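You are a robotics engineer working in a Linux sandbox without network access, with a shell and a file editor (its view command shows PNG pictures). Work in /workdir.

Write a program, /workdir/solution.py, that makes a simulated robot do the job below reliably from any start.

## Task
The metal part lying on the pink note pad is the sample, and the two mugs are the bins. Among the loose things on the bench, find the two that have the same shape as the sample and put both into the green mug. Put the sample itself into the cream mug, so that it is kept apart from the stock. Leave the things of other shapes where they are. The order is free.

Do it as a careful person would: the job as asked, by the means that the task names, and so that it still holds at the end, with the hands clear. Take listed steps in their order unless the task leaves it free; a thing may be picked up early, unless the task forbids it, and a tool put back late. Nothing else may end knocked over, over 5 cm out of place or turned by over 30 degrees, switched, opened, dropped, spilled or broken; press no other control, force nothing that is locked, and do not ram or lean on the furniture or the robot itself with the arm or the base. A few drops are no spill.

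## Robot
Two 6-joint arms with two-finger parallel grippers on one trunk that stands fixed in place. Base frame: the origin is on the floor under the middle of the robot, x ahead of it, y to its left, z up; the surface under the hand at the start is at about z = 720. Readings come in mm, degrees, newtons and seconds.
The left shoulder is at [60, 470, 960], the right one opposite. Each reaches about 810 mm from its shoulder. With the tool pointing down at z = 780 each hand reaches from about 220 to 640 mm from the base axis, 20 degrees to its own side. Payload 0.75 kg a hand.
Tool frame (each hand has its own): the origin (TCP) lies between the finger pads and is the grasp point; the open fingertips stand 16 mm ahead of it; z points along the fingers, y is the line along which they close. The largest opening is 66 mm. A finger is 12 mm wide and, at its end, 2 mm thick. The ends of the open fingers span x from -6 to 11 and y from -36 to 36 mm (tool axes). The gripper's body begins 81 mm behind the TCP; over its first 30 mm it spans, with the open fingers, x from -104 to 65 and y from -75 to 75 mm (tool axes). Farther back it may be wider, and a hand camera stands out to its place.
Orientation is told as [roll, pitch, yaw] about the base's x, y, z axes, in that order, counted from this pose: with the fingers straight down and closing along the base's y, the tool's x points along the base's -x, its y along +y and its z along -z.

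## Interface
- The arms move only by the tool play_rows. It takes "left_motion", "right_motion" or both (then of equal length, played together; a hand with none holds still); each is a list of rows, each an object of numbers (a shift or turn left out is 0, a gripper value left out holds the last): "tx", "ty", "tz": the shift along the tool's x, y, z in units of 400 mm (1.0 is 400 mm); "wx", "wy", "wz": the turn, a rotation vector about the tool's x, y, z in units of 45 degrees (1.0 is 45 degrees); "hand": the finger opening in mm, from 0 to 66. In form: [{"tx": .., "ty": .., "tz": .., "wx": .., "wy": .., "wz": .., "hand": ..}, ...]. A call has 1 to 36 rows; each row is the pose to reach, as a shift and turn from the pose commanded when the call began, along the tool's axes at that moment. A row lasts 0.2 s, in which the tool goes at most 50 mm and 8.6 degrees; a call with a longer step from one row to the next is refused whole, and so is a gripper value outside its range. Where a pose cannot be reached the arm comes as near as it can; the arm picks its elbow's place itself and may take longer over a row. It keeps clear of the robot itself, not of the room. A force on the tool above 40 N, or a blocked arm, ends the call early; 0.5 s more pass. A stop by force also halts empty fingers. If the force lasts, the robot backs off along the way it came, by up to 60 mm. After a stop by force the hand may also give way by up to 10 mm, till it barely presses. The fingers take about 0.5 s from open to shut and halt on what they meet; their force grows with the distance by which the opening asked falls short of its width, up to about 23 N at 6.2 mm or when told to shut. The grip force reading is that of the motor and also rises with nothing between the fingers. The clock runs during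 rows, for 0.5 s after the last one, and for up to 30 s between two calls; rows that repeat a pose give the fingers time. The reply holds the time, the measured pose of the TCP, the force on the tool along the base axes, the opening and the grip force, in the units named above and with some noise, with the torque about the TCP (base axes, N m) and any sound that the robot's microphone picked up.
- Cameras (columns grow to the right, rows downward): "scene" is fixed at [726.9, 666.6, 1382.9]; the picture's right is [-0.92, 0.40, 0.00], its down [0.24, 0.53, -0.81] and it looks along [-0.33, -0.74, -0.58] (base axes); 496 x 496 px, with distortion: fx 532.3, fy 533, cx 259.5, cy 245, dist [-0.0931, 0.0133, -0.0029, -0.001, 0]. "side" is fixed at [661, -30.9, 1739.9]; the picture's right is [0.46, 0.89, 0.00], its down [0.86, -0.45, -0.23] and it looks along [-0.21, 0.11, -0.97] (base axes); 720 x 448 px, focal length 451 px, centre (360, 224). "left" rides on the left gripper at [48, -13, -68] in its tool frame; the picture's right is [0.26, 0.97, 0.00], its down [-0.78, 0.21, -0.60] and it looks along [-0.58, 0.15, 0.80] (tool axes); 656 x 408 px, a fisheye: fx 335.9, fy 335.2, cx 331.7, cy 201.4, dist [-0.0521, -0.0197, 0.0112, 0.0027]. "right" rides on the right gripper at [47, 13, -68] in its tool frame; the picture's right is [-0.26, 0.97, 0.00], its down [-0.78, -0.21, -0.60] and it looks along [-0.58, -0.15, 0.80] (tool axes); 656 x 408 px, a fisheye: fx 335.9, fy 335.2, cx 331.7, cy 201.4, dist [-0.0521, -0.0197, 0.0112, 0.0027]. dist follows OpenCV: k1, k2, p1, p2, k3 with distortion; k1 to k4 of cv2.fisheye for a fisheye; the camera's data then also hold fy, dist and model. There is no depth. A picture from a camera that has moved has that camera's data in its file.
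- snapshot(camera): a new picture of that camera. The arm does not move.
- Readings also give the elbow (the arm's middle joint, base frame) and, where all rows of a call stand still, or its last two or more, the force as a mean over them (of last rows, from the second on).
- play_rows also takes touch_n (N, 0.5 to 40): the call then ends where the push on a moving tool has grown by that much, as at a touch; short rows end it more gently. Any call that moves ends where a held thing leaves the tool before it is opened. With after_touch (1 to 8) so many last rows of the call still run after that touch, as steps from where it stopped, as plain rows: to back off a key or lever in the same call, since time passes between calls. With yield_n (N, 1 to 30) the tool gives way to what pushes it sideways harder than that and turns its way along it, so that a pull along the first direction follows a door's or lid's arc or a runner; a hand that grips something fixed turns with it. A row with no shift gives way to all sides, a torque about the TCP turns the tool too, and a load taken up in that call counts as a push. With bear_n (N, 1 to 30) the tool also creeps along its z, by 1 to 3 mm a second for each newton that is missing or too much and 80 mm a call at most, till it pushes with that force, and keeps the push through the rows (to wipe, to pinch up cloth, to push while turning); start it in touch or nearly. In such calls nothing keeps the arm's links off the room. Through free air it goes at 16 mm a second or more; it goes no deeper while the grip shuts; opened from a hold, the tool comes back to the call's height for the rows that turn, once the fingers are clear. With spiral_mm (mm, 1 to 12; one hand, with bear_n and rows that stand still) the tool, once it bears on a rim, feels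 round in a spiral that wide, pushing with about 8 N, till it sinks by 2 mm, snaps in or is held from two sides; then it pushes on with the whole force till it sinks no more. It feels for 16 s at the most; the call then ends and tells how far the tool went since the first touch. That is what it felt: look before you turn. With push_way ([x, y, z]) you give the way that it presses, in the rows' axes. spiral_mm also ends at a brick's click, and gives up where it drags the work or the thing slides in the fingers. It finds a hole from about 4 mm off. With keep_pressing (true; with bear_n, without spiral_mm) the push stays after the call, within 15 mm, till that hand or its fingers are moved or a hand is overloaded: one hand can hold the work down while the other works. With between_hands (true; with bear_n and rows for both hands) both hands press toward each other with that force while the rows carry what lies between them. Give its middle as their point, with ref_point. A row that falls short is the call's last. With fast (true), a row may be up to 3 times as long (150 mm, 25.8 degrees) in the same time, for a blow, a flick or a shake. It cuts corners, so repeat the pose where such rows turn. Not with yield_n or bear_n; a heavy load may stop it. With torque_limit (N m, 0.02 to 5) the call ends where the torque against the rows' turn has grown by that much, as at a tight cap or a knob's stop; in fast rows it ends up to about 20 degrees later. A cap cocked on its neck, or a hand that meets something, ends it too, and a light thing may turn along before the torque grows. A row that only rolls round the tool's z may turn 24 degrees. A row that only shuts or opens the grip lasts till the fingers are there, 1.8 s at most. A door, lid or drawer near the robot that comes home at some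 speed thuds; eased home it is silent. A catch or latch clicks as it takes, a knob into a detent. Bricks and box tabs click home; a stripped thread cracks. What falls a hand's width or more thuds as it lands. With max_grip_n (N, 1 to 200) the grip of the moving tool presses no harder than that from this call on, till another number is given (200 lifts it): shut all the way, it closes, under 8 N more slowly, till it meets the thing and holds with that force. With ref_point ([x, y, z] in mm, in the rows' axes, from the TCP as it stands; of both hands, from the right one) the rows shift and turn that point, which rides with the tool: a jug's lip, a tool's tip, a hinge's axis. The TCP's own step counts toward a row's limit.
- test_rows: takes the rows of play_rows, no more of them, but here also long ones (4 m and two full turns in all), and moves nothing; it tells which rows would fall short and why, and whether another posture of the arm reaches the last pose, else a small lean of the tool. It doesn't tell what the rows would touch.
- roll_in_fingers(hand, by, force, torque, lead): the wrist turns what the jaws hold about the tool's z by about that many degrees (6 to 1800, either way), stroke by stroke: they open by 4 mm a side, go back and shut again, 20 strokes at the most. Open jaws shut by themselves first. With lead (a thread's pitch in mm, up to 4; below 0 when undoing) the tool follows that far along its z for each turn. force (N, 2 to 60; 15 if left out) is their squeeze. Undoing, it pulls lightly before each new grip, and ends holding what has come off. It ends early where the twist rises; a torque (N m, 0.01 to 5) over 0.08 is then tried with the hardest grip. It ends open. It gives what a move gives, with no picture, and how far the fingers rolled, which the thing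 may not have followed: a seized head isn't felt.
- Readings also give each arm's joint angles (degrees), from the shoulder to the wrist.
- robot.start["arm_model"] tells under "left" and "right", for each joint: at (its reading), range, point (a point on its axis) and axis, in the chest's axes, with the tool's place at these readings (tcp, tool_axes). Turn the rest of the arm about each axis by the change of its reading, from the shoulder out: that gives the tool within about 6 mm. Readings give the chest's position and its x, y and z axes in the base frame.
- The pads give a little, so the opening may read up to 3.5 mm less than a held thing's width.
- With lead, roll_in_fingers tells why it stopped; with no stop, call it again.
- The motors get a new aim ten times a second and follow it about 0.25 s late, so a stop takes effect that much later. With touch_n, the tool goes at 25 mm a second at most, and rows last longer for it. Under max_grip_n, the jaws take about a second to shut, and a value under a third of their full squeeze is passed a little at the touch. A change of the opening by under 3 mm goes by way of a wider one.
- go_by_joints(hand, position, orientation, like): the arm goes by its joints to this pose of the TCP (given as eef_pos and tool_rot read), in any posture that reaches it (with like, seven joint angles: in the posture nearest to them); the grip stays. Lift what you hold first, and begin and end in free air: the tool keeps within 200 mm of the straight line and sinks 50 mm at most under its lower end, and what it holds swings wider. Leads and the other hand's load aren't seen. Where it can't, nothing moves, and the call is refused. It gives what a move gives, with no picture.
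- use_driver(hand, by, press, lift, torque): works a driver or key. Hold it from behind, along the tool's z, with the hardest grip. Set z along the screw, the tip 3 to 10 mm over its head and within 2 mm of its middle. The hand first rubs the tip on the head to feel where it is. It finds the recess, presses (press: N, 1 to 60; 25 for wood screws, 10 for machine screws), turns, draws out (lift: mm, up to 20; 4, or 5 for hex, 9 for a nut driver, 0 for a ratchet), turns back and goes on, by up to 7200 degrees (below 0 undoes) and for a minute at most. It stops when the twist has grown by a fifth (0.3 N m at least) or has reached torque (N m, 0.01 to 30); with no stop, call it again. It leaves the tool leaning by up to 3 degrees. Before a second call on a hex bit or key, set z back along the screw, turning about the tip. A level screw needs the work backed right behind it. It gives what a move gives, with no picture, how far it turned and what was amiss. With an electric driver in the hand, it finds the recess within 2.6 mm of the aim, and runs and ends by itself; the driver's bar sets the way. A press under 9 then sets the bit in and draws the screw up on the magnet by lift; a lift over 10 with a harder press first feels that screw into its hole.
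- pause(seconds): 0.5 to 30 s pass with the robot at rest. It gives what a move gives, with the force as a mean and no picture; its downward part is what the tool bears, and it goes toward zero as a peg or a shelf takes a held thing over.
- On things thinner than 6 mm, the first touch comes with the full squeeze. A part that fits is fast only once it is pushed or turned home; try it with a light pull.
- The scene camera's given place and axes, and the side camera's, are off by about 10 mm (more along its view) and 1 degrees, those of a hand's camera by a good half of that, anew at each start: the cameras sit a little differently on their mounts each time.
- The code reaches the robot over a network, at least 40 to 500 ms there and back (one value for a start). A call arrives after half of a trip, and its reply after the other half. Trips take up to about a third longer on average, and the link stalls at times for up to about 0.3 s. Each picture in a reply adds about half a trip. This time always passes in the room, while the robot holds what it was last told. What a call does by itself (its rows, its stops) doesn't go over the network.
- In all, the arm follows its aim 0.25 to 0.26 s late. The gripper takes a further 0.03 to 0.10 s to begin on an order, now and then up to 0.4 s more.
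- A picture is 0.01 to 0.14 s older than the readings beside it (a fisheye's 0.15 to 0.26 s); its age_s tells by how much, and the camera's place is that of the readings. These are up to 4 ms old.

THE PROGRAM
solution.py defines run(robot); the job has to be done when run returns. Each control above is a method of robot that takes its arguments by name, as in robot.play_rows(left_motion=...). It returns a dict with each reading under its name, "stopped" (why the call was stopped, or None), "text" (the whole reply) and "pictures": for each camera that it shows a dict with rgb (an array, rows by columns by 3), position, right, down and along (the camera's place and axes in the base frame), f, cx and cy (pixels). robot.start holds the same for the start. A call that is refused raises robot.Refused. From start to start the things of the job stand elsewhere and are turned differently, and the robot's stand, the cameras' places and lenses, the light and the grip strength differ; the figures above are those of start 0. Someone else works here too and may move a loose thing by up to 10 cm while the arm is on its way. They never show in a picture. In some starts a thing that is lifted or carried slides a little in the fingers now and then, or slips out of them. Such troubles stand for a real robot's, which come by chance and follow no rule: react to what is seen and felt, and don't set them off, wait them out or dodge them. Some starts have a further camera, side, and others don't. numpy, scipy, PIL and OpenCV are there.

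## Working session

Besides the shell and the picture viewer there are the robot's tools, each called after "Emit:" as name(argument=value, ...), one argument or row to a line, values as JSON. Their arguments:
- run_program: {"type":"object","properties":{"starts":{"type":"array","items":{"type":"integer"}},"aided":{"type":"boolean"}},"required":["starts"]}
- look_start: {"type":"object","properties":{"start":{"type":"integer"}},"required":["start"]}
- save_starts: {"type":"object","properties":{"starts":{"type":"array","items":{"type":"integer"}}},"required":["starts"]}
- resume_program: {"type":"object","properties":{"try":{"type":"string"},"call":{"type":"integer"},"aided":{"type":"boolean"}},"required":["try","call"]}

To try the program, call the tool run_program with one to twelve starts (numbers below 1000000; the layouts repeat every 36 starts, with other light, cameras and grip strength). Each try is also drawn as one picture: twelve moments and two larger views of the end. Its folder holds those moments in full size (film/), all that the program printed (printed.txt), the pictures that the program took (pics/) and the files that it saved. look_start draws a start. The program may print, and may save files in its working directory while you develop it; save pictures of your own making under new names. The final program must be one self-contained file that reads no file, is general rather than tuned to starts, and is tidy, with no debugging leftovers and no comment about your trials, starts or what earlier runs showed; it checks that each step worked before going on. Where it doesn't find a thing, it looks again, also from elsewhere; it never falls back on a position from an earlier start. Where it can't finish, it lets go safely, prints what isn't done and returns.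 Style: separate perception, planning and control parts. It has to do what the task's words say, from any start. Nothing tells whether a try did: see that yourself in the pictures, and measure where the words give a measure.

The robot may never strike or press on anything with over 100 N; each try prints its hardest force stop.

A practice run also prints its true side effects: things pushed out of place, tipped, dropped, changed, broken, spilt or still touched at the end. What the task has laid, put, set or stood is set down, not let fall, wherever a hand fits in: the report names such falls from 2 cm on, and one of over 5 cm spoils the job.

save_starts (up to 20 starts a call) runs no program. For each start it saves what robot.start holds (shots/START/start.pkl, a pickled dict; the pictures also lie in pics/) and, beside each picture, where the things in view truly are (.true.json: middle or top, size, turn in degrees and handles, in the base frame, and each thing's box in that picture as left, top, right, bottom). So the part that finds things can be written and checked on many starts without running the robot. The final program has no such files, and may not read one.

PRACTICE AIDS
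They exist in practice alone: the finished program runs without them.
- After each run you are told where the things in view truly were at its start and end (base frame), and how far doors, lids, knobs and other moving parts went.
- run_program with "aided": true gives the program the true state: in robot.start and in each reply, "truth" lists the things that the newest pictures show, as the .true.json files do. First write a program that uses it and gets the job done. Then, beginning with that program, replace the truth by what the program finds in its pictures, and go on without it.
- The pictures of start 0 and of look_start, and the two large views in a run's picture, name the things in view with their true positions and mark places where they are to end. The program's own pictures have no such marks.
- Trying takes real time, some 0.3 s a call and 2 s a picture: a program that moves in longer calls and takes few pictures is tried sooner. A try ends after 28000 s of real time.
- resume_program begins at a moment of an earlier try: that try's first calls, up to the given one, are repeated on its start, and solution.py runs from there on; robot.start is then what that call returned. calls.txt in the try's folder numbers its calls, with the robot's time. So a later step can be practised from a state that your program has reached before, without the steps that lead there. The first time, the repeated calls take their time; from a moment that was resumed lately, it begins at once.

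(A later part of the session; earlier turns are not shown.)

```bash
cd /workdir && cat src/c_things.py
```

```text
# ======================================================================================
# Perception: mugs, note pad and spoons
# ======================================================================================

MUG_RADIUS, MUG_HEIGHT, MUG_FLOOR = 39.0, 95.0, 7.0
SPOON_LENGTH = 140.0
SEARCH_AREA = ((110, -440), (790, 450))
LEAST_LIKENESS, LEAST_CLARITY = 0.19, 0.38


class Outline:
    """Curves, in a thing's own frame, along which it shows edges; they are judged in named parts."""

    def __init__(self, **parts):
        curves = [(name, curve) for name, (_, members) in parts.items() for curve in members]
        self.points = np.vstack([curve for _, curve in curves])
        self.tangents = np.vstack([unit(np.gradient(curve, axis=0)) for _, curve in curves])
        names = np.concatenate([[name] * len(curve) for name, curve in curves])
        self.members = np.array([names == name for name in parts], float).T
        self.weights = np.array([weight for weight, _ in parts.values()])

    def sums(self, views, poses, tolerance):
        """For each pose and part: the summed edge support, and the number of points seen."""
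        points = transform(poses, self.points)
        tangents = self.tangents @ np.swapaxes(poses[..., :3, :3], -1, -2)
        return np.sum([view.edge_support(points, tangents, tolerance) for view in views], 0) @ self.members

    def support(self, views, poses, tolerance):
        """The mean edge support of each part, for each pose."""
        total, count = self.sums(views, poses, tolerance)
        return total / np.maximum(count, 0.6 * np.sqrt(len(views)) * self.members.sum(0))

    def share_seen(self, views, pose):
        return self.sums(views, pose, 1.0)[1] / self.members.sum(0) @ np.maximum(self.weights, 0) / len(views)

    def score(self, views, poses, tolerance):
        parts = self.support(views, poses, tolerance)
        return np.where(self.weights < 0, np.maximum(parts, 0), parts) @ self.weights

    def fit(self, views, pose_of, spread, tolerances, trials=200, start=0.0):
        """Search round a start, ever more finely, for the values whose pose the pictures support best."""
        random = np.random.default_rng(0)
        spread = np.array(spread, float)
        kept, scatter = np.zeros((1, len(spread))), np.diag(spread ** 2)
        for tolerance in tolerances:
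            steps = random.multivariate_normal(0 * spread, scatter, trials)
            values = np.vstack([kept, kept[random.integers(len(kept), size=trials)] + steps])
            scores = self.score(views, pose_of(*(start + values).T), tolerance) - 0.002 * length(values / spread) ** 2
            kept = values[np.argsort(-scores)[:trials // 14]]
            scatter = 0.5 * np.cov(kept.T) + 0.1 * scatter
        return pose_of(*start + kept[:3].mean(0))

    def search(self, views, pose_of, grid, spread, count=6):
        """Poses fitted from the best points of a grid of values: those that peak along its first axis."""
        values = np.stack(np.meshgrid(*grid, indexing="ij"), -1).reshape(len(grid[0]), -1, len(grid))
        scores = np.array([self.score(views, pose_of(*row.T), 1.5) for row in values])
        best = scores.max(1)
        tops = np.flatnonzero(best == ndimage.maximum_filter1d(best, 5))
        starts = [values[row, scores[row].argmax()] for row in sorted(tops, key=lambda row: -best[row])[:count]]
        return [self.fit(views, pose_of, spread, (1.5, 1.0, 0.7, 0.7), start=start) for start in starts]


def spoon_height(along):
    """Height of a lying spoon's outline, so far from the end of its handle."""
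    return np.interp(along, [0, 12, 22, 32, 52, 72, 84, 93, 115, 140],
                     [1.5, 1.3, 2.0, 3.4, 7.0, 10.9, 12.8, 12.0, 9.4, 8.6])


def spoon_half_width(along):
    bowl = 14.4 * np.sqrt(np.clip(1 - ((along - 116.5) / 23.5) ** 2, 0, 1))
    return np.maximum(bowl, np.interp(along, [15, 30, 50, 70, 88], [4.3, 4.0, 3.4, 2.7, 2.3]))


def handle_curves(first, last, count, beside=0.0):
    along = np.linspace(first, last, count)
    return [np.c_[along, sign * (spoon_half_width(along) + beside), spoon_height(along)] for sign in (-1, 1)]


def bowl_curve(beside=0.0):
    angle = np.radians(np.linspace(-160, 160, 22))
    along = 116.5 + (23.5 + beside) * np.cos(angle)
    return np.c_[along, (14.4 + beside) * np.sin(angle) * (1 - 0.08 * np.cos(angle)), spoon_height(along)]


def circle(radius, count=36):
    angle = np.linspace(0, 2 * np.pi, count, endpoint=False)
    return radius * np.c_[np.cos(angle), np.sin(angle), 0 * angle]


def ear_curves(radius, half_width):
    angle = np.radians(np.linspace(-80, 80, 12))
    return [np.c_[46 + radius * np.cos(angle), np.full(12, y), -41 + radius * np.sin(angle)]
            for y in (-half_width, half_width)]


# A spoon's frame: x runs from the end of the handle to the tip of the bowl, z out of the hollow side.
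HANDLE_END = np.array([[1.2, -2.6, 1.5], [0, 0, 1.5], [1.2, 2.6, 1.5]])
KEEL = np.array([[100, 0, 4.5], [106, 0, 1.8], [112, 0, 0.4], [118, 0, 0], [124, 0, 0.6], [130, 0, 2.1], [135, 0, 4.4]])
SPOON_MIDDLE, SPOON_BOWL, SPOON_TIP = shift([70.0, 116.0, SPOON_LENGTH], 0.0, [7.0, 9.0, 8.6])
TURNED_OVER = SPOON_MIDDLE @ turn("x", 180) @ inverse(SPOON_MIDDLE)
LYING_SPOON = Outline(handle=(0.5, handle_curves(4, 88, 15)), bowl=(0.45, [bowl_curve()]), end=(0.05, [HANDLE_END]),
                      beyond=(-0.15, handle_curves(-22, -7, 3)),
                      beside=(-0.35, handle_curves(4, 80, 6, 8.0) + [bowl_curve(8.0)[1:-1:2]]))
HELD_SPOON = Outline(tail=(0.3, handle_curves(4, 44, 9)), neck=(0.3, handle_curves(50, 90, 9)),
                     bowl=(0.2, [bowl_curve()]), keel=(0.1, [KEEL]), end=(0.1, [HANDLE_END]),
                     beyond=(-0.15, handle_curves(-16, -5, 3)), ahead=(-0.15, handle_curves(145, 156, 3)))
STANDING_SPOON = Outline(tail=(0.45, handle_curves(3, 32, 6)), neck=(0.45, handle_curves(44, 88, 7)),
                         end=(0.1, [HANDLE_END]), beyond=(-0.1, handle_curves(-14, -6, 2)),
                         beside=(-0.3, handle_curves(6, 76, 5, 7.0)))
RIM = Outline(outer=(0.6, [circle(MUG_RADIUS)]), inner=(0.4, [circle(MUG_RADIUS - 4)]))
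WALL = Outline(sides=(1.0, [np.linspace([6, sign * 38.4, -12], [6, sign * 37.5, -85], 10) for sign in (-1, 1)]))
EAR = Outline(outer=(1.0, ear_curves(26, 5.5)), inner=(0.5, ear_curves(18, 5.5)), round=(-0.5, ear_curves(37, 13)))


def middle(spoon):
    return place(spoon @ SPOON_MIDDLE)


def centre_line(spoon):
    return transform(spoon, np.linspace([0, 0, 7], [SPOON_LENGTH, 0, 7], 29))


def displacement(first, second):
    """How far a spoon's parts lie, on average, from where they are at another pose."""
    return length(centre_line(first) - centre_line(second)).mean()


def varied(spoon, pivot=SPOON_MIDDLE):
    """The poses near a spoon's, as a function of a shift and three turns about a pivot in its frame."""
    def pose_of(along, across, up, yaw, pitch, roll):
        return (spoon @ pivot @ shift(along, across, up) @ turn("y", pitch) @ turn("z", yaw) @ turn("x", roll)
                @ inverse(pivot))
    return pose_of


def contrast(colour):
    return np.sqrt((gradient(blur(colour, 0.8)) ** 2).sum(-1).mean(-1))


def fuse(views, sheet, flattest, feature):
    """The mean, over the views that see each cell of a sheet, of a feature of their pictures."""
    total, count = 0.0, 0.0
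    for view in views:
        pixels, seen = sheet.lay(view, flattest)
        total = total + np.atleast_3d(feature(sample(view.colour, pixels), seen)) * seen[..., None]
        count = count + seen[..., None]
    return (total / (count + 0.3)).astype(np.float32)


def peaks(scores, sheet, spacing, count):
    """Places of the highest local maxima of a score on a sheet."""
    found = np.argwhere((scores == ndimage.maximum_filter(scores, spacing)) & (scores > 0.02))
    return sheet.position(found[np.argsort(-scores[tuple(found.T)])[:count], ::-1])


def views_of(views, point, flattest=35, most=8):
    """The nearest views that see a point."""
    seeing = [view for view in views if view.sees(point, view.project(point))
              and unit(place(view.pose) - point)[2] > np.sin(np.radians(flattest))]
    return sorted(seeing, key=lambda view: length(place(view.pose) - point))[:most]


def area_round(point, reach=190):
    return point[:2] - reach, point[:2] + reach


class SpoonSkin:
    """Judges whether there is bare metal within a spoon's outline and a plain ground round it."""

    def __init__(self):
        x, y = np.meshgrid(np.arange(-14, 155.0), np.arange(-28, 29.0))
        body = (abs(y) <= spoon_half_width(x)) & (x >= 0) & (x <= SPOON_LENGTH)
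        distance = ndimage.distance_transform_edt(~body)
        self.points = np.stack([x, y, spoon_height(x)], -1)
        self.body, self.ground, self.bowl = body, (distance > 5) & (distance < 12), x > 93
        self.quarters = [body & self.bowl & (i * (x - 116) > 0) & (j * y > 0) for i in (-1, 1) for j in (-1, 1)]

    def patches(self, views, spoon):
        """The colours on and round a spoon in each view, and where they are seen."""
        points = transform(spoon, self.points)
        pixels = [view.project(points) for view in views]
        return (np.array([blur(sample(view.colour, at) - view.cast, 0.7) for view, at in zip(views, pixels)]),
                np.array([view.sees(points, at) for view, at in zip(views, pixels)]))

    def flaws(self, views, spoon):
        colour, seen = self.patches(views, spoon)
        busy = np.array([contrast(patch) for patch in colour])

        def mean(values, part):
            return (values * (seen & part)).sum() / max((seen & part).sum(), 30)

        glitter = min(mean(busy, quarter) for quarter in self.quarters)
        dull = mean(busy, self.ground & self.bowl) / (glitter + 1e-6)
        tinted = mean(length(colour - colour.mean(-1, keepdims=True)) > 0.25, self.body)
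        lopsided = mean(abs(colour - colour[:, ::-1]).mean(-1), self.ground & seen[:, ::-1])
        return dull + lopsided + 2 * tinted if glitter > 0 else np.inf

    def sparkle(self, views, spoon):
        """The contrast within the bowl in its weakest direction: reflections run every way, edges only one."""
        bowl, weakest = self.body & self.bowl, []
        for colour, seen in zip(*self.patches(views, spoon)):
            if seen[bowl].mean() > 0.6:
                slopes = gradient(blur(colour.mean(-1), 0.7))[bowl & seen]
                weakest.append(np.linalg.svd(slopes, compute_uv=False)[-1] / np.sqrt(len(slopes)))
        return np.mean(weakest) if weakest else 0.0


SPOON_SKIN = SpoonSkin()


def spoon_likeness(views, spoon):
    """How much like a lying spoon the views look at a pose: in outline, and in what is within it."""
    views = views_of(views, place(spoon @ SPOON_BOWL))
    if not views:
        return 0.0
    handle, bowl, _, _, beside = np.maximum(LYING_SPOON.support(views, spoon, 0.8), 0)
    return np.clip([np.sqrt(handle * bowl) - 0.4 * beside, 1.4 - SPOON_SKIN.flaws(views, spoon),
                    SPOON_SKIN.sparkle(views, spoon) / 0.07], 0, 1).prod()


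def refine_spoon(views, spoon, spread=(5, 3, 3, 3, 2, 8)):
    return LYING_SPOON.fit(views, varied(spoon), spread, (2.5, 2.0, 1.5, 1.0, 0.8, 0.8))


def spoon_at(views, bowl):
    """The spoon, either way up, that best fits a glittering spot taken for its bowl; or None."""
    heading, x, y = combinations(np.arange(0, 360, 4), (-5, 0, 5), (-5, 0, 5))
    poses = shift(bowl[0] + x, bowl[1] + y, bowl[2] - 9) @ turn("z", heading) @ shift(x=-116)
    rough = poses[LYING_SPOON.score(views, poses, 2.5).argmax()]
    if SPOON_SKIN.flaws(views, rough) > 1.5:
        return None
    upright = refine_spoon(views, rough)
    overturned = refine_spoon(views, upright @ TURNED_OVER, (4, 3, 3, 3, 5, 8))
    scores = LYING_SPOON.score(views, np.array([upright, overturned]), 0.8)
    return overturned if scores[1] > scores[0] + 0.015 else upright


def past_mugs(views, mugs):
    return [view.past([piece for mug in mugs for piece in mug.pieces()]) for view in views]


def overlap(first, second):
    """Whether two outlines of spoons lie for the most part on one another."""
    first, second = centre_line(first), centre_line(second)
    return np.median(length((first[:, None] - second)[..., :2]).min(1)) < 7 or length(first[23] - second[23]) < 18


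def doubt(spoon, mugs, bench):
    """How apt other things at this place, or a mug's foot and shadow, are to pass for a spoon."""
    if any(length((centre_line(spoon) - mug.rim)[:, :2]).min() < MUG_RADIUS + 10 for mug in mugs):
        return 0.5
    return 0.6 * bench.clutter_under(spoon) if bench else 0.1


def find_spoons(views, mugs, bench, area=SEARCH_AREA, candidates=14):
    """The spoons that lie in an area, the clearest first."""
    views = past_mugs(views, mugs)
    offsets = length(np.stack(np.mgrid[-36:37, -36:37], -1))
    ring = ((offsets > 29) & (offsets < 36)).astype(np.float32)
    rated = []
    for height in (9, 19):
        sheet = Sheet(*area, 1.0, BENCH_Z + height)
        busy = fuse(views, sheet, 35, lambda colour, _: contrast(colour))[..., 0]
        glitter = cv2.erode(blur(busy, 4), (offsets < 8).astype(np.uint8)[28:45, 28:45])
        for bowl in peaks(glitter / (cv2.filter2D(busy, -1, ring / ring.sum()) + 0.03), sheet, 31, candidates):
            near = views_of(views, bowl)
            spoon = spoon_at(near, bowl) if near else None
            if spoon is not None and middle(spoon)[0] > PLATFORM[1][0] - 10:
                rated.append((spoon_likeness(views, spoon) * (1 - doubt(spoon, mugs, bench)), spoon))
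    spoons = []
    for likeness, spoon in sorted(rated, key=lambda item: -item[0]):
        if likeness > LEAST_LIKENESS and not any(overlap(spoon, other) for other in spoons):
            spoons.append(spoon)
    return spoons


def spoon_below(views, spoon):
    """A spoon's pose made exact from just above it; None if it is not there."""
    fitted = LYING_SPOON.fit(views, varied(spoon), (2, 2, 0.3, 1.2, 0.3, 3), (1.5, 1.0, 0.7, 0.5))
    return fitted if LYING_SPOON.support(views, fitted, 0.8)[:2].max() > 0.3 else None


class HandView:
    """A picture of the other hand, judged in that hand's frame, less the edges that a backdrop shows too."""

    def __init__(self, view, tool, opening, backdrop, mouth=None):
        self.view = view.past([transform(tool, piece) for piece in finger_pieces(opening) + [PALM]], mouth)
        self.tool, self.backdrop = tool, backdrop

    def edge_support(self, points, tangents, tolerance):
        curves = transform(self.tool, points), tangents @ self.tool[:3, :3].T
        support, seen = self.view.edge_support(*curves, tolerance)
        return support - np.maximum(self.backdrop.edge_support(*curves, tolerance)[0], 0) * seen, seen


def measure_hold(views, hold):
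    """The tool's pose on a spoon that may have slid and swung in the fingers; None if no spoon shows there."""
    def pose_of(pitch, along, up, yaw, roll):
        return (pads @ turn("y", pitch) @ shift(z=up) @ turn("z", yaw) @ turn("x", roll)
                @ shift(-along, 0, -spoon_height(along)))

    pads = shift(3, 0, 11) @ turn("y", -np.degrees(np.arctan2(hold[0, 2], hold[0, 0])))
    grid = np.arange(-105, 106, 2.5), np.arange(4, 92, 5), np.arange(-12, 13, 3), [0], (0, 180)
    spoons = np.array([spoon for view in views for spoon in HELD_SPOON.search([view], pose_of, grid, (3, 6, 2, 2, 7))])
    # The play in the joints shifts the hand a little from one picture to the next.
    play = shift(*combinations(range(-4, 5), [0], range(-4, 5)))[:, None]
    scores = np.mean([HELD_SPOON.score([view], play @ spoons, 0.7).max(0) for view in views], 0)
    scores -= [0.1 * min(displacement(spoon, inverse(hold)) / 25, 1) for spoon in spoons]
    least = 0.22 * max(HELD_SPOON.share_seen(views, inverse(hold)), 0.6)
    return inverse(spoons[scores.argmax()]) if scores.max() > least else None


@dataclass(eq=False)
class Mug:
    rim: np.ndarray
    ear: float
    colour: str
    spoons: list = field(default_factory=list)
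    looked_from: list = field(default_factory=list)

    @property
    def mouth(self):
        return self.rim, MUG_RADIUS - 5

    def pieces(self):
        """Convex bodies that cover the cup, its ear and the handles that stand in it."""
        cup = self.rim + np.vstack([circle(MUG_RADIUS, 16), circle(MUG_RADIUS - 2, 16) - [0, 0, MUG_HEIGHT]])
        ear = transform(shift(*self.rim) @ turn("z", self.ear), np.vstack(ear_curves(32, 6)))
        return [cup, ear] + [transform(spoon, np.vstack(handle_curves(0, 50, 2))) for spoon in self.spoons]


def judge_wall(view, rim):
    """How clear the outline and how green the colour of a mug's side is; None if the view doesn't show it."""
    toward = place(view.pose) - rim
    facing = shift(*rim) @ turn("z", bearing_of(toward))
    bearing, drop = combinations(range(-45, 46, 15), range(12, 80, 10))
    points = place(facing @ turn("z", bearing) @ shift(MUG_RADIUS - 1, 0, -drop))
    pixels = view.project(points)
    seen = view.sees(points, pixels)
    if seen.sum() < 10 or length(toward[:2]) < 80:
        return None
    return WALL.score([view], facing, 1.2), np.median(sample(view.colour, pixels)[seen] @ [-1, 1, 0])


def ear_bearing(views, mug):
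    """The direction in which a mug's ear stands out."""
    bearings = np.arange(0, 360, 3)
    views = [view.past(mug.pieces()[:1]) for view in views]
    return bearings[EAR.score(views, shift(*mug.rim) @ turn("z", bearings), 2.0).argmax()]


def refine_rim(views, rim, spread=2.0):
    """The middle of a mug's rim near a guess, and how clearly the views show it."""
    pose = RIM.fit(views, lambda *offset: shift(*rim - [0, 0, 1]) @ shift(*offset),
                   (spread, spread, 2 if len(views) > 1 else 0.3), (spread, 1.5, 0.8, 0.8), 100)
    return place(pose) + [0, 0, 1], RIM.score(views, pose, 0.8)


def mug_has_moved(views, mug):
    """Whether views that have a mug's place in them fail to show its rim there."""
    points = mug.rim + circle(MUG_RADIUS)
    views = [view for view in views_of(views, mug.rim, 12) if view.sees(points, view.project(points)).mean() > 0.7]
    if not views:
        return False
    rim, clarity = refine_rim(views, mug.rim, 3.0)
    return clarity < 0.3 or length(rim - mug.rim) > 9


def find_mugs(views, area=SEARCH_AREA):
    """The mugs that stand in an area, found by their rims: the clearest one of each colour."""
    sheet = Sheet(*area, 1.0, BENCH_Z + MUG_HEIGHT)
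    edges = fuse(views, sheet, 14, edge_field)
    y, x = np.mgrid[-42:43, -42:43]
    ring, angle = abs(np.hypot(x, y) - MUG_RADIUS + 2) < 3.5, 2 * np.arctan2(y, x)
    roundness = sum(cv2.filter2D(edges[..., channel], -1, ring * wave(angle) / ring.sum())
                    for channel, wave in enumerate((np.cos, np.sin)))
    rated = []
    for centre in peaks(roundness, sheet, 51, 4):
        near = views_of(views, centre, 14)
        rim, clarity = refine_rim(near, centre) if near else (centre, 0)
        walls = [wall for wall in (judge_wall(view, rim) for view in near) if wall]
        outline, greenness = np.median(walls, 0) if walls else (0, 0)
        if clarity > 0.38 and outline > 0.15:
            mug = Mug(rim, 0.0, "green" if greenness > 0.2 else "cream")
            mug.ear = ear_bearing(near, mug)
            rated.append((clarity * outline * min(len(near), 3), mug))
    return {mug.colour: mug for _, mug in sorted(rated, key=lambda item: item[0])}


def standing_clarity(views, spoon):
    tail, neck, _, _, beside = np.maximum(STANDING_SPOON.support(views, spoon, 0.7), 0)
    return np.sqrt(tail * neck) - 0.4 * beside


def standing_spoons(views, mug):
    """The spoons that stand in a mug, their handles leaning on its rim."""
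    def pose_of(bearing, x, y, z, roll):
        rest = place(turn("z", bearing) @ shift(MUG_RADIUS - 6))
        tip = place(turn("z", bearing) @ shift(x - 22, y, z + MUG_FLOOR + 2 - MUG_HEIGHT))
        down = unit(tip - rest)
        return (shift(*(mug.rim + tip).T) @ turn("z", bearing_of(down))
                @ turn("y", -np.degrees(np.arcsin(down[..., 2]))) @ turn("x", roll) @ turn("y", 2.7)
                @ shift(-SPOON_LENGTH, 0, -spoon_height(SPOON_LENGTH)))

    views = [view.past([], mug.mouth) for view in views]
    grid = np.arange(0, 360, 4), np.arange(-8, 50, 11), np.arange(-24, 25, 8), [0], (0, 90, 180, 270)
    fitted = STANDING_SPOON.search(views, pose_of, grid, (3, 7, 6, 3, 40))
    spoons = []
    for spoon in sorted(fitted, key=lambda spoon: -standing_clarity(views, spoon)):
        if standing_clarity(views, spoon) > LEAST_CLARITY:
            spoons.append(spoon)
            # What one handle explains must not count for another.
            pieces = [transform(spoon, np.vstack(handle_curves(at, at + 35, 3))) for at in (0, 35, 70, 105)]
            views = [view.past(pieces, view.mouth) for view in views]
    return spoons


class BenchMap:
    """The bench from above, fused from all views: where it is bare, how high things are, where the pad is."""

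    def __init__(self, views, spoons):
        self.sheet = Sheet((110, -540), (800, 560), 2.0, BENCH_Z + 6)
        colour, seen = self.fuse_colours(views)
        red, green, blue = np.moveaxis(blur(colour, 1.0), -1, 0)
        levels = np.clip(colour * 70 + 128, 0, 255).astype(np.uint8)
        stands_out = abs(levels.astype(float) - cv2.medianBlur(levels, 25)).max(-1) / 70 > 0.13
        tinted = (abs(red - green - 0.03) > 0.12) | (abs(blue - red + 0.07) > 0.19)
        self.covered = self.painted((stands_out | tinted | ~seen).astype(np.uint8), spoons, 0)
        self.covered = cv2.morphologyEx(self.covered, cv2.MORPH_OPEN, np.ones((2, 2)))
        self.relief = self.heights()
        self.pad = self.find_pad(colour)
        things = self.covered * ndimage.binary_erosion(seen, iterations=12, border_value=1)
        if self.pad is not None:
            things[length(self.sheet.points - self.pad) < 66] = 0
        self.clearance = self.distance_from(things)
        self.roller_clearance = self.distance_from(self.rollers(things))

    def distance_from(self, mask):
        return cv2.distanceTransform((mask == 0).astype(np.uint8), cv2.DIST_L2, 5) * self.sheet.step

    def rollers(self, things):
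        """A mask of the long, slim things, such as pens, which roll at a small knock."""
        mask = np.zeros_like(things)
        for outline in cv2.findContours(cv2.dilate(things, np.ones((3, 3))), cv2.RETR_EXTERNAL,
                                        cv2.CHAIN_APPROX_SIMPLE)[0]:
            short, long = np.sort(cv2.minAreaRect(outline)[1]) * self.sheet.step
            if long > 120 and short < 0.4 * long:
                cv2.fillPoly(mask, [outline], 1)
        return mask

    def fuse_colours(self, views):
        """The colour of each cell, counted from the bench's, and whether any view sees it."""
        layers = []
        for view in views:
            pixels, seen = self.sheet.lay(view, 38)
            layers.append(np.ma.array(sample(blur(view.colour, 1.0), pixels), mask=np.dstack([~seen] * 3)))
        layers = np.ma.array(layers)
        for _ in range(4):
            coarse = layers[:, ::5, ::5]
            casts = np.ma.median((coarse - np.ma.median(coarse, 0)).reshape(len(views), -1, 3), 1)
            layers -= casts.filled(0)[:, None, None]
        fused = np.ma.median(layers, 0)
        seen = ~np.ma.getmaskarray(fused)[..., 0]
        return (fused - np.median(fused.data[seen], 0)).filled(0).astype(np.float32), seen

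    def painted(self, mask, spoons, value):
        mask = mask.copy()
        for spoon in spoons:
            cells = self.sheet.cells(transform(spoon, LYING_SPOON.points))
            cv2.fillConvexPoly(mask, cv2.convexHull(np.round(cells).astype(np.int32)), value)
        return mask

    def heights(self):
        """Heights that the hands keep above: over loose things, and over bulky ones such as pillows."""
        _, regions = cv2.connectedComponents(1 - cv2.dilate(self.covered, np.ones((7, 7))))
        bare = regions == np.bincount(regions.ravel(), regions.ravel() > 0).argmax()
        bulky = (~bare & (self.sheet.points[..., 0] > PLATFORM[1][0] + 150)).astype(np.uint8)
        bulky = cv2.dilate(cv2.erode(bulky, np.ones((81, 81))), np.ones((85, 85)))
        depth = self.distance_from(1 - bulky)
        return BENCH_Z + np.interp(depth, [0, 30, 160], [20, 70, 150]).astype(np.float32)

    def height_at(self, points):
        return sample(self.relief, np.clip(self.sheet.cells(points), 0, np.array(self.relief.shape[::-1]) - 1))

    def clearance_at(self, points):
        """The distance from the things that are to be left alone; nought off the map."""
        return sample(self.clearance, self.sheet.cells(points))

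    def roller_clearance_at(self, points):
        return sample(self.roller_clearance, self.sheet.cells(points))

    def clutter_under(self, spoon):
        """The share of a spoon's outline that lies on such things."""
        return np.mean(self.clearance_at(transform(spoon, np.vstack(handle_curves(4, 88, 15) + [bowl_curve()]))) < 5)

    def free_space(self, spoons):
        """A function that gives the distance from all that is not bare bench, with spoons lying like this."""
        distance = self.distance_from(self.painted(self.covered, spoons, 1))
        return lambda points: sample(distance, self.sheet.cells(points))

    def find_pad(self, colour):
        """The middle of the pink note pad, or None."""
        red, green, blue = np.moveaxis(colour, -1, 0)
        pink = ((red - green > 0.12) & (blue - green > 0.06)).astype(np.uint8)
        pink = cv2.morphologyEx(pink, cv2.MORPH_OPEN, np.ones((5, 5)))
        pink = cv2.morphologyEx(pink, cv2.MORPH_CLOSE, np.ones((15, 15)))
        _, _, stats, centres = cv2.connectedComponentsWithStats(pink)
        areas = np.r_[0, stats[1:, cv2.CC_STAT_AREA]] * self.sheet.step ** 2
        return self.sheet.position(centres[areas.argmax()]) if areas.max() > 2000 else None
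```

```bash
cd /workdir && cat src/d_plan.py
```

```text
# ======================================================================================
# Planning
# ======================================================================================

FINGERTIP = shift(1.0, 0.0, 16.2)
# Spheres (x, y, z, radius) that cover a finger, the gripper's body and a spoon, each in its own frame.
FINGER_SPHERES = np.array([[3, 1.5, 12, 4], [1, 4, 0, 9], [0, 8, -15, 14], [-1, 13, -35, 21], [2, 19, -58, 26]], float)
BODY_SPHERES = np.array([[-1, -53, -93, 27], [-1, 53, -93, 27], [0, 0, -110, 38], [0, 0, -155, 38],
                         [0, 0, -200, 42], [-83, 0, -112, 32], [-45, 0, -118, 30], [48, 0, -84, 23]], float)
SPOON_SPHERES = np.array([[x, 0, spoon_height(x), 5] for x in range(4, 100, 11)] + [[110, 0, 8, 13], [127, 0, 8, 13]])
GRASP_OPENING = 22.0
OVER_MUG = shift(z=110)
STAGING_COST, DRAGGING_COST = 4.0, 28.0


def hand_spheres(opening):
    finger = FINGER_SPHERES + [0, opening / 2, 0, 0]
    return np.vstack([finger, finger * [1, -1, 1, 1], BODY_SPHERES])


def carried(pose, spheres):
    return np.c_[transform(pose, spheres[:, :3]), spheres[:, 3]]


def forearm_points(model, joints):
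    elbow, wrist, _ = model.frames(joints)
    return np.linspace(place(elbow), place(wrist), 5, endpoint=False, axis=-2)


def arm_spheres(model, joints, margin=12):
    """Spheres round an arm's hand and forearm, in the base frame."""
    forearm = np.c_[forearm_points(model, joints), np.full(5, 45)]
    return np.vstack([carried(model.true_pose(joints), hand_spheres(FULL_OPENING)), forearm]) + [0, 0, 0, margin]


def platform_distance(points):
    return length(np.maximum(np.maximum(PLATFORM[0] - points, points - PLATFORM[1]), 0))


class Room:
    """Distances from the things that a hand must not run into."""

    def __init__(self, bench, mugs, spheres=()):
        self.bench, self.mugs = bench, list(mugs)
        handles = [carried(spoon, SPOON_SPHERES[:4]) for mug in self.mugs for spoon in mug.spoons]
        self.spheres = np.vstack([np.zeros((0, 4)), *handles, *spheres])

    def gaps(self, centres, radii, entered=None):
        """Free space round each set of spheres; the entered mug counts as hollow."""
        gap = platform_distance(centres)
        for mug in self.mugs:
            offset = centres - mug.rim
            out, up = length(offset[..., :2]) - MUG_RADIUS, np.maximum(offset[..., 2], 0)
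            gap = np.minimum(gap, np.hypot(np.maximum(abs(out + 2) - 2 if mug is entered else out, 0), up))
            ear = offset @ turn("z", mug.ear)[:3, :3] - [45, 0, -40]
            gap = np.minimum(gap, np.hypot(np.maximum(length(ear[..., ::2]) - 26, 0), ear[..., 1]) - 8)
        for *centre, radius in self.spheres:
            gap = np.minimum(gap, length(centres - centre) - radius)
        return (gap - radii).min(-1)

    def headroom(self, centres, radii):
        """Free space between each set of spheres and what lies on the bench."""
        ground = self.bench.height_at(centres) if self.bench else BENCH_Z + MUG_HEIGHT
        return (centres[..., 2] - radii - ground).min(-1)

    def overhang(self, centres, radii):
        """How far each set of spheres reaches under the platform, or into the sweep of a mug's ear."""
        depths = [PLATFORM[1][0] + 10 - centres[..., 0]]
        depths += [2 * MUG_RADIUS - length((centres - mug.rim)[..., :2]) for mug in self.mugs]
        return np.maximum(np.array(depths) + radii, 0).max(-1).sum(0)

    def drop_risk(self, spoons):
        """How apt a spoon is to do harm if it falls from each of these poses; a tilted one skids toward its handle."""
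        bowl, back = place(spoons @ SPOON_BOWL), -unit(spoons[..., :3, 0] * [1, 1, 0])
        height = abs(bowl[..., 2:] - BENCH_Z)
        skid = 0.8 * height * np.clip(-3 * spoons[..., 2, :1], 0, 1)
        points = np.linspace(bowl - 20 * back, bowl + (116 + skid) * back, 8, axis=-2)
        scatter = 15 + 0.2 * height
        return (np.exp(-self.bench.roller_clearance_at(points) / scatter).max(-1)
                + 0.25 * np.exp(-self.bench.clearance_at(points) / scatter).mean(-1))

    def crowding(self, tools):
        """A cost for fingers that would come down on or next to other things."""
        points = transform(tools, np.array([[2, y, z] for y, z in ((-13, 14), (13, 14), (-22, -4), (22, -4))]))
        return 10 * np.clip(1 - self.bench.clearance_at(points).min(-1) / 16, 0, 1) ** 2

    def hand_gap(self, tool, opening, entered=None):
        spheres = hand_spheres(opening)
        return np.minimum(self.gaps(transform(tool, spheres[:, :3]), spheres[:, 3], entered),
                          self.headroom(transform(tool, BODY_SPHERES[:, :3]), BODY_SPHERES[:, 3]))


def all_holds():
    """Ways to hold a spoon by its handle: tool poses in the spoon's frame, and the costs of their slants."""
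    along, tilt, roll, flip = combinations([40, 47, 55, 65, 76], np.arange(-40, 36, 5),
                                           [0, -6, 6, -12, 12, -20, 20, -30, 30], [0, 180])
    raised = GRASP_OPENING / 2 * np.sin(np.radians(abs(roll)))
    tools = (shift(along, 0, raised) @ turn("x", roll) @ turn("y", -tilt) @ turn("x", 180) @ turn("z", flip)
             @ inverse(FINGERTIP))
    deep = spoon_height(along) - raised > 4.2
    return tools[deep], ((roll / 4.5) ** 2 + flip / 120 + ((tilt - 5) / 14) ** 2)[deep]


HOLDS, SLANT_COSTS = all_holds()


def hold_costs(failed=()):
    """The cost of each hold; those like the ones that have failed cost more."""
    along = place(HOLDS @ FINGERTIP)[:, 0]
    costs = SLANT_COSTS + abs(along - 47) / 6
    for hold in failed:
        unlike = abs(along - place(hold @ FINGERTIP)[0]) / 12 + length(turn_vector(inverse(hold) @ HOLDS)) / 25
        costs = costs + 3 * np.exp(-unlike)
    return costs


def footing(spoon):
    """The level frame, on its ground, of a lying spoon."""
    x, y, z = middle(spoon)
    return shift(x, y, max(z - 7, BENCH_Z)) @ turn("z", bearing_of(spoon[:3, 0])) @ shift(-SPOON_LENGTH / 2)


def approach(tool):
    """The pose from which a hand goes down to the bench, and to which it comes back."""
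    return shift(z=20) @ tool @ shift(z=-28)


def way_out(room, spoon, margin):
    """The level shift that takes a spoon from under the platform and the mugs' ears; None if it lies clear."""
    offsets = np.vstack([circle(radius, 24) for radius in (20, 40, 60, 85, 115)])
    ways = transform(spoon, SPOON_SPHERES[:, :3]) + np.linspace(0, offsets, 8)[:, :, None]
    covered = room.overhang(ways, SPOON_SPHERES[:, 3] + margin)
    if not covered[0].any():
        return None
    brushed = np.maximum(SPOON_SPHERES[:, 3] + 15 - room.bench.clearance_at(ways), 0).max(-1)
    costs = length(offsets) / 10 + covered[-1] + 2 * covered.max(0) + 8 * brushed.mean(0)
    return shift(*offsets[costs.argmin()])


def lift_off(room, spoon):
    """The shifts that lift a spoon."""
    out = way_out(room, spoon, 0)
    return [shift(z=55)] if out is None else [shift(z=10), shift(z=22) @ out, shift(z=55) @ out]


def shortfall(value, least, ample):
    """A cost that is nought from an ample value on and endless below the least."""
    return np.where(value >= least, 4 * np.clip((ample - value) / (ample - least), 0, 1) ** 2, np.inf)


def posture_cost(model, tools, bend=1):
    """How ill an arm suits these tool poses: near a limit, or with the wrist nearly straight."""
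    joints = model.joints_for(tools, bend)
    return shortfall(model.slack(joints), 3, 15) + shortfall(abs(joints[..., 4]), 12, 30)


def guarded_gap(model, tools, opening):
    """The hand's distance from the platform by the robot's own readings, which its guard goes by."""
    spheres = hand_spheres(opening)
    centres = transform(model.forward(model.joints_for(tools)), spheres[:, :3])
    return (platform_distance(centres) - spheres[:, 3]).min(-1)


def grasp_costs(model, room, tools, shifts=(), opening=GRASP_OPENING):
    """Costs of taking these tool poses at the bench, and of the shifted poses that lead to and from them."""
    costs = posture_cost(model, tools)
    able = np.isfinite(costs)
    if able.any():
        poses = np.array([tools[able], approach(tools[able])] + [lift @ tools[able] for lift in shifts])
        costs[able] += (posture_cost(model, poses[1:]).max(0) + room.crowding(tools[able])
                        + shortfall(room.hand_gap(poses, opening).min(0), 5, 25)
                        + shortfall(guarded_gap(model, shift(z=-5) @ tools[able], opening), 8, 12))
    return costs


@dataclass(eq=False)
class Insertion:
    """The tool pose at which a spoon is let go in a mug, and the bend of the wrist that reaches it."""
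    cost: float
    tool: np.ndarray
    bend: int


def plan_insertion(model, room, mug, hold, joints=None):
    """The best way to stand the held spoon in a mug, side-on to the other arm; with joints, one near that posture."""
    heading, lean, drop = combinations(np.arange(0, 360, 10), [0, 8, 15, 21, -8, -15, -21], [6, 12, 18, 32])
    floor = mug.rim - [0, 0, MUG_HEIGHT - MUG_FLOOR]
    for spoon in mug.spoons[:1]:
        floor = floor + 7 * unit(spoon[:3, 0] * [1, 1, 0]) + [0, 0, 6]
    tools = (shift(*floor) @ turn("z", heading) @ shift(z=drop + 38 * np.cos(np.radians(lean)))
             @ turn("y", 90 - lean) @ shift(38 - SPOON_LENGTH, 0, -8)
             @ (hold if hold[2, 2] < 0 else TURNED_OVER @ hold))
    from_watcher = unit((mug.rim - model.shoulder * [1, -1, 1]) * [1, 1, 0])
    common = ((lean / 20) ** 2 + (drop / 14) ** 2 + (np.degrees(np.arccos(-tools[:, 2, 2])) / 70) ** 2
              + 4 * (tools[:, :3, 2] @ from_watcher) ** 4)
    best = Insertion(np.inf, tools[0], 1)
    for bend in (1, -1):
        costs = common + posture_cost(model, tools, bend) + (bend < 0)
        able, costs = tools[np.isfinite(costs)], costs[np.isfinite(costs)]
        if not len(able):
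            continue
        descent = shift(z=np.array([[0], [30]])) @ able
        costs += (posture_cost(model, OVER_MUG @ able, bend)
                  + shortfall(room.hand_gap(descent, GRASP_OPENING, mug).min(0), 3, 14))
        if joints is not None:
            costs += np.nan_to_num(abs(model.joints_for(OVER_MUG @ able, bend) - joints).max(-1)) / 60
        if costs.min() < best.cost:
            best = Insertion(costs.min(), able[costs.argmin()], bend)
    return best


def plan_sway(model, room, joints, hold, camera):
    """A tool pose near the present one that swings the hanging spoon clear of its own outline in a camera."""
    tool = model.true_pose(joints)
    below = place(tool @ inverse(hold) @ shift(SPOON_LENGTH + 110))
    pivot = shift(*below) @ turn("z", bearing_of(place(camera) - below))
    tools = pivot @ turn("x", [-7, 7]) @ inverse(pivot) @ tool
    slack = model.slack(model.joints_for(tools, 1 if joints[4] >= 0 else -1))
    return tools[np.minimum(3 * slack, room.hand_gap(tools, GRASP_OPENING)).argmax()]


@dataclass(eq=False)
class Transfer:
    """One move of a spoon: into the mug, or carried or dragged to a spot from which that is easier."""
    cost: float = np.inf
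    side: str = ""
    hold: np.ndarray = None
    spot: np.ndarray = None
    dragged: bool = False

    def or_cheaper(self, other, surcharge):
        return replace(other, cost=other.cost + surcharge) if other.cost + surcharge < self.cost else self


def pick_costs(model, room, spoon, failed):
    return hold_costs(failed) + grasp_costs(model, room, footing(spoon) @ HOLDS, lift_off(room, spoon))


def plan_direct(picks, room, mug):
    best = Transfer()
    for model, costs in picks.items():
        for index in np.argsort(costs)[:40]:
            if costs[index] + 1 >= best.cost:
                break
            cost = costs[index] + plan_insertion(model, room, mug, HOLDS[index]).cost
            if cost < best.cost:
                best = Transfer(cost, model.side, HOLDS[index])
    return best


def plan_staging(picks, room, mug, spoon, free_space):
    """The best way to lay a spoon on a bare spot from which one of the arms can take it to the mug."""
    x, y, heading = combinations(np.arange(280, 561, 20), np.arange(-300, 301, 20), np.arange(0, 360, 20))
    spots = shift(x, y, BENCH_Z) @ turn("z", heading) @ shift(x=-SPOON_LENGTH / 2)
    centres = transform(spots, SPOON_SPHERES[:, :3])
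    costs = (shortfall(free_space(centres).min(-1), 22, 70) + shortfall(room.gaps(centres, 0), 30, 60)
             + length(centres.mean(1) - middle(spoon)) / 150)
    spots, costs = spots[np.isfinite(costs)], costs[np.isfinite(costs)]
    onward, plain = np.full(len(spots), np.inf), hold_costs()
    for model, index in itertools.product(picks, np.flatnonzero(plain <= 0.7)):
        insertion = plan_insertion(model, room, mug, HOLDS[index]).cost
        if np.isfinite(insertion):
            onward = np.minimum(onward, insertion + plain[index] + grasp_costs(model, room, spots @ HOLDS[index]))
    costs += onward
    order = np.argsort(costs)[:min(1200, np.isfinite(costs).sum())]
    spots, costs, best = spots[order], costs[order], Transfer()
    for model, pick in picks.items() if len(spots) else ():
        for index in np.argsort(pick)[:30]:
            if pick[index] + costs[0] >= best.cost:
                break
            totals = pick[index] + costs + grasp_costs(model, room, spots @ HOLDS[index])
            if totals.min() < best.cost:
                best = Transfer(totals.min(), model.side, HOLDS[index], spots[totals.argmin()])
    return best


def plan_drag(model, room, spoon, failed):
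    """The best way to draw a spoon out into the open with a fingertip on one of its ends."""
    out = way_out(room, spoon, 30)
    if out is None:
        return Transfer()
    end, bearing, lean, spin = combinations((0, 1), range(0, 360, 20), (5, 20, 30, 38, 45, 52), range(0, 360, 30))
    behind = -5 * unit(place(out)) @ spoon[:3, 1]
    contacts = transform(spoon, np.array([[20, behind, 1.5], [116, 0, 1.5]]))
    tools = (shift(*contacts[end].T) @ turn("z", bearing) @ turn("y", lean) @ FINGERS_DOWN @ turn("z", spin)
             @ inverse(FINGERTIP))
    holds = inverse(footing(spoon)) @ tools
    costs = (grasp_costs(model, room, tools, [out, shift(z=45) @ out], 0) + (lean / 25) ** 2
             - (contacts[end] - middle(spoon)) @ unit(place(out)) / 10 + 5 * (end == 0))
    for hold in failed:
        costs += 4 * np.exp(-length(place(holds) - place(hold)) / 30)
    return Transfer(costs.min(), model.side, holds[costs.argmin()], out @ footing(spoon), dragged=True)


def plan_transfer(models, room, spoon, mug, free_space, failed):
    picks = {model: pick_costs(model, room, spoon, failed) for model in models}
    best = plan_direct(picks, room, mug)
    if best.cost > STAGING_COST + 3:
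        best = best.or_cheaper(plan_staging(picks, room, mug, spoon, free_space), STAGING_COST)
    if best.cost > DRAGGING_COST:
        for model in models:
            best = best.or_cheaper(plan_drag(model, room, spoon, failed), DRAGGING_COST)
    return best


def plan_lay_back(model, room, origin, hold, free_space):
    """The tool pose that lays a held spoon down again: where it came from or, if that is blocked, close by."""
    offsets = np.vstack([[0, 0, 0]] + [circle(radius, 12) for radius in (40, 80, 120, 160)])
    tools = shift(*offsets.T) @ origin
    centres = transform(tools @ inverse(hold), SPOON_SPHERES[:, :3])
    costs = length(offsets) / 4 + grasp_costs(model, room, tools) + shortfall(room.gaps(centres, 0), 10, 30)
    costs[1:] += shortfall(free_space(centres[1:]).min(-1), 15, 50)
    return tools[costs.argmin()]


def postures_along(stops, count):
    return np.vstack([np.linspace(first, last, count) for first, last in zip(stops, stops[1:])])


def route_is_free(model, room, stops, spheres):
    """Whether the way through these postures keeps clear of the room, its very ends allowed for."""
    path = postures_along(stops, 25)
    centres = transform(model.true_pose(path), spheres[:, :3])
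    for gap in (room.gaps(centres, spheres[:, 3]), room.headroom(centres, spheres[:, 3]),
                room.gaps(forearm_points(model, path), 45)):
        needed = [min(gap[end], 15) - 4 + length(centres - centres[end]).min(-1) / 8 for end in (0, -1)]
        if np.any(gap < np.minimum(np.minimum(*needed), 22)):
            return False
    return True


def plan_route(model, room, start, goal, opening, hold=None):
    """Postures to pass from one to another. A held spoon is carried over bare bench, where a fall does no harm."""
    def exits(joints, offsets):
        moved = model.joints_for(shift(*np.transpose(offsets)) @ model.true_pose(joints), 1 if joints[4] >= 0 else -1)
        return [[]] + [[stop] for stop in moved if model.slack(stop) > 1 and abs(stop - joints).max() < 70]

    def cost(route):
        extent = length(np.diff(place(model.forward(np.array([start] + route))), axis=0)).sum() + 60 * len(route)
        if hold is None:
            return extent
        spoons = model.true_pose(postures_along([start] + route, 10)) @ inverse(hold)
        steps = length(np.diff(centre_line(spoons), axis=0)).mean(-1)
        return extent + 20 * room.drop_risk(spoons[1:]) @ (steps + 3)

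    def routes(start_offsets, goal_offsets):
        for first, last in itertools.product(exits(start, start_offsets), exits(goal, goal_offsets)):
            halfway = (([start] + first)[-1] + (last + [goal])[0]) / 2
            bypasses = [halfway + [0, -rise, fold, 0, 0, 0] for rise, fold in ((8, 0), (16, 0), (28, 0), (30, 25))]
            for between in [[]] + [[stop] for stop in bypasses if model.slack(stop) > 1]:
                yield first + between + last + [goal]

    raised = [(0, 0, 60), (0, 0, 130), (60, 0, 60), (-60, 0, 60)]
    aside = raised + [*circle(70, 8), *circle(150, 8)]
    wide = aside + [*circle(240, 8) + [0, 0, 40]]
    spheres = hand_spheres(opening)
    if hold is not None:
        spheres = np.vstack([spheres, carried(inverse(hold), SPOON_SPHERES)])
    for offsets in (raised if hold is None else aside, raised), (wide, raised), (raised, wide):
        for route in sorted(routes(*offsets), key=cost):
            if route_is_free(model, room, [start] + route, spheres):
                return route
    return None


def aimed_tools(model, target, distance, bearing, elevation, spin):
    """Tool poses that have the target in the free part of the hand camera's picture."""
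    gaze = shift(*place(model.mount)) @ turn("y", -21)
    return (shift(*target) @ turn("z", bearing) @ turn("y", 90 + elevation) @ turn("z", spin)
            @ shift(z=-distance) @ inverse(gaze))


def plan_look(sight, room, points, preference, elevations=(45, 58, 72, 88)):
    """A posture from which a hand's camera sees the points; the preference prices each direction and posture."""
    model, target = sight.model, points.mean(0)
    distance, bearing, elevation, spin = combinations((230, 290, 360, 440, 530), np.arange(0, 360, 20), elevations,
                                                      np.arange(0, 360, 30))
    tools = aimed_tools(model, target, distance, bearing, elevation, spin)
    cameras, joints = tools @ model.mount, np.nan_to_num(model.joints_for(tools))
    costs = (posture_cost(model, tools) + shortfall(joints[:, 2] - model.crook, 20, 55) + distance / 70
             + shortfall(place(tools)[:, 2] - BENCH_Z, 100, 140) + preference(unit(place(cameras) - target), joints))
    best = np.argsort(costs)[:500]
    tools, cameras, joints, costs = tools[best], cameras[best], joints[best], costs[best]
    framed = sample(cv2.erode(sight.free, np.ones((31, 31))), sight.lens.project(transform(inverse(cameras), points)))
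    rays = np.linspace(points, place(cameras)[:, None], 12, endpoint=False, axis=-2)[..., 1:, :]
    costs += (12 * (1 - framed * (room.gaps(rays, 0) > 3)).mean(-1)
              + shortfall(room.hand_gap(tools, FULL_OPENING), 25, 55)
              + shortfall(room.gaps(forearm_points(model, joints), 45), 25, 40))
    return joints[costs.argmin()] if np.isfinite(costs.min()) else None


# Where the left camera looks first (x, y, distance, bearing, elevation, spin); the right one mirrors it.
SURVEY = np.array([(450, 380, 370, 80, 90, 30), (560, 130, 380, -35, 70, -90), (480, 220, 330, 110, 85, 65),
                   (640, 80, 350, -45, 60, -25), (520, 20, 380, -70, 60, -90), (300, 60, 360, -10, 75, -20),
                   (270, 290, 360, -160, 90, -45), (420, 60, 350, 170, 88, -25), (270, 100, 340, -170, 68, -20)])


def survey_postures(model, repeat):
    """Postures that look over the whole bench, a little different ones each time."""
    mirror = np.array([1, model.outward, 1, model.outward, 1, model.outward])
    change = [(0, 0, 0, 0, 0, 0), (-20, 35, 0, 0, 0, 20), (10, 45, -15, 0, 0, -20)][repeat % 3]
    postures = [model.joints_for(aimed_tools(model, (x, y, BENCH_Z), *aim))
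                for x, y, *aim in (SURVEY + change) * mirror]
    return [joints for joints in postures if model.slack(joints) > 0]


def rest_posture(model):
    return model.joints_for(shift(330, model.shoulder[1], 1080) @ FINGERS_DOWN)
```

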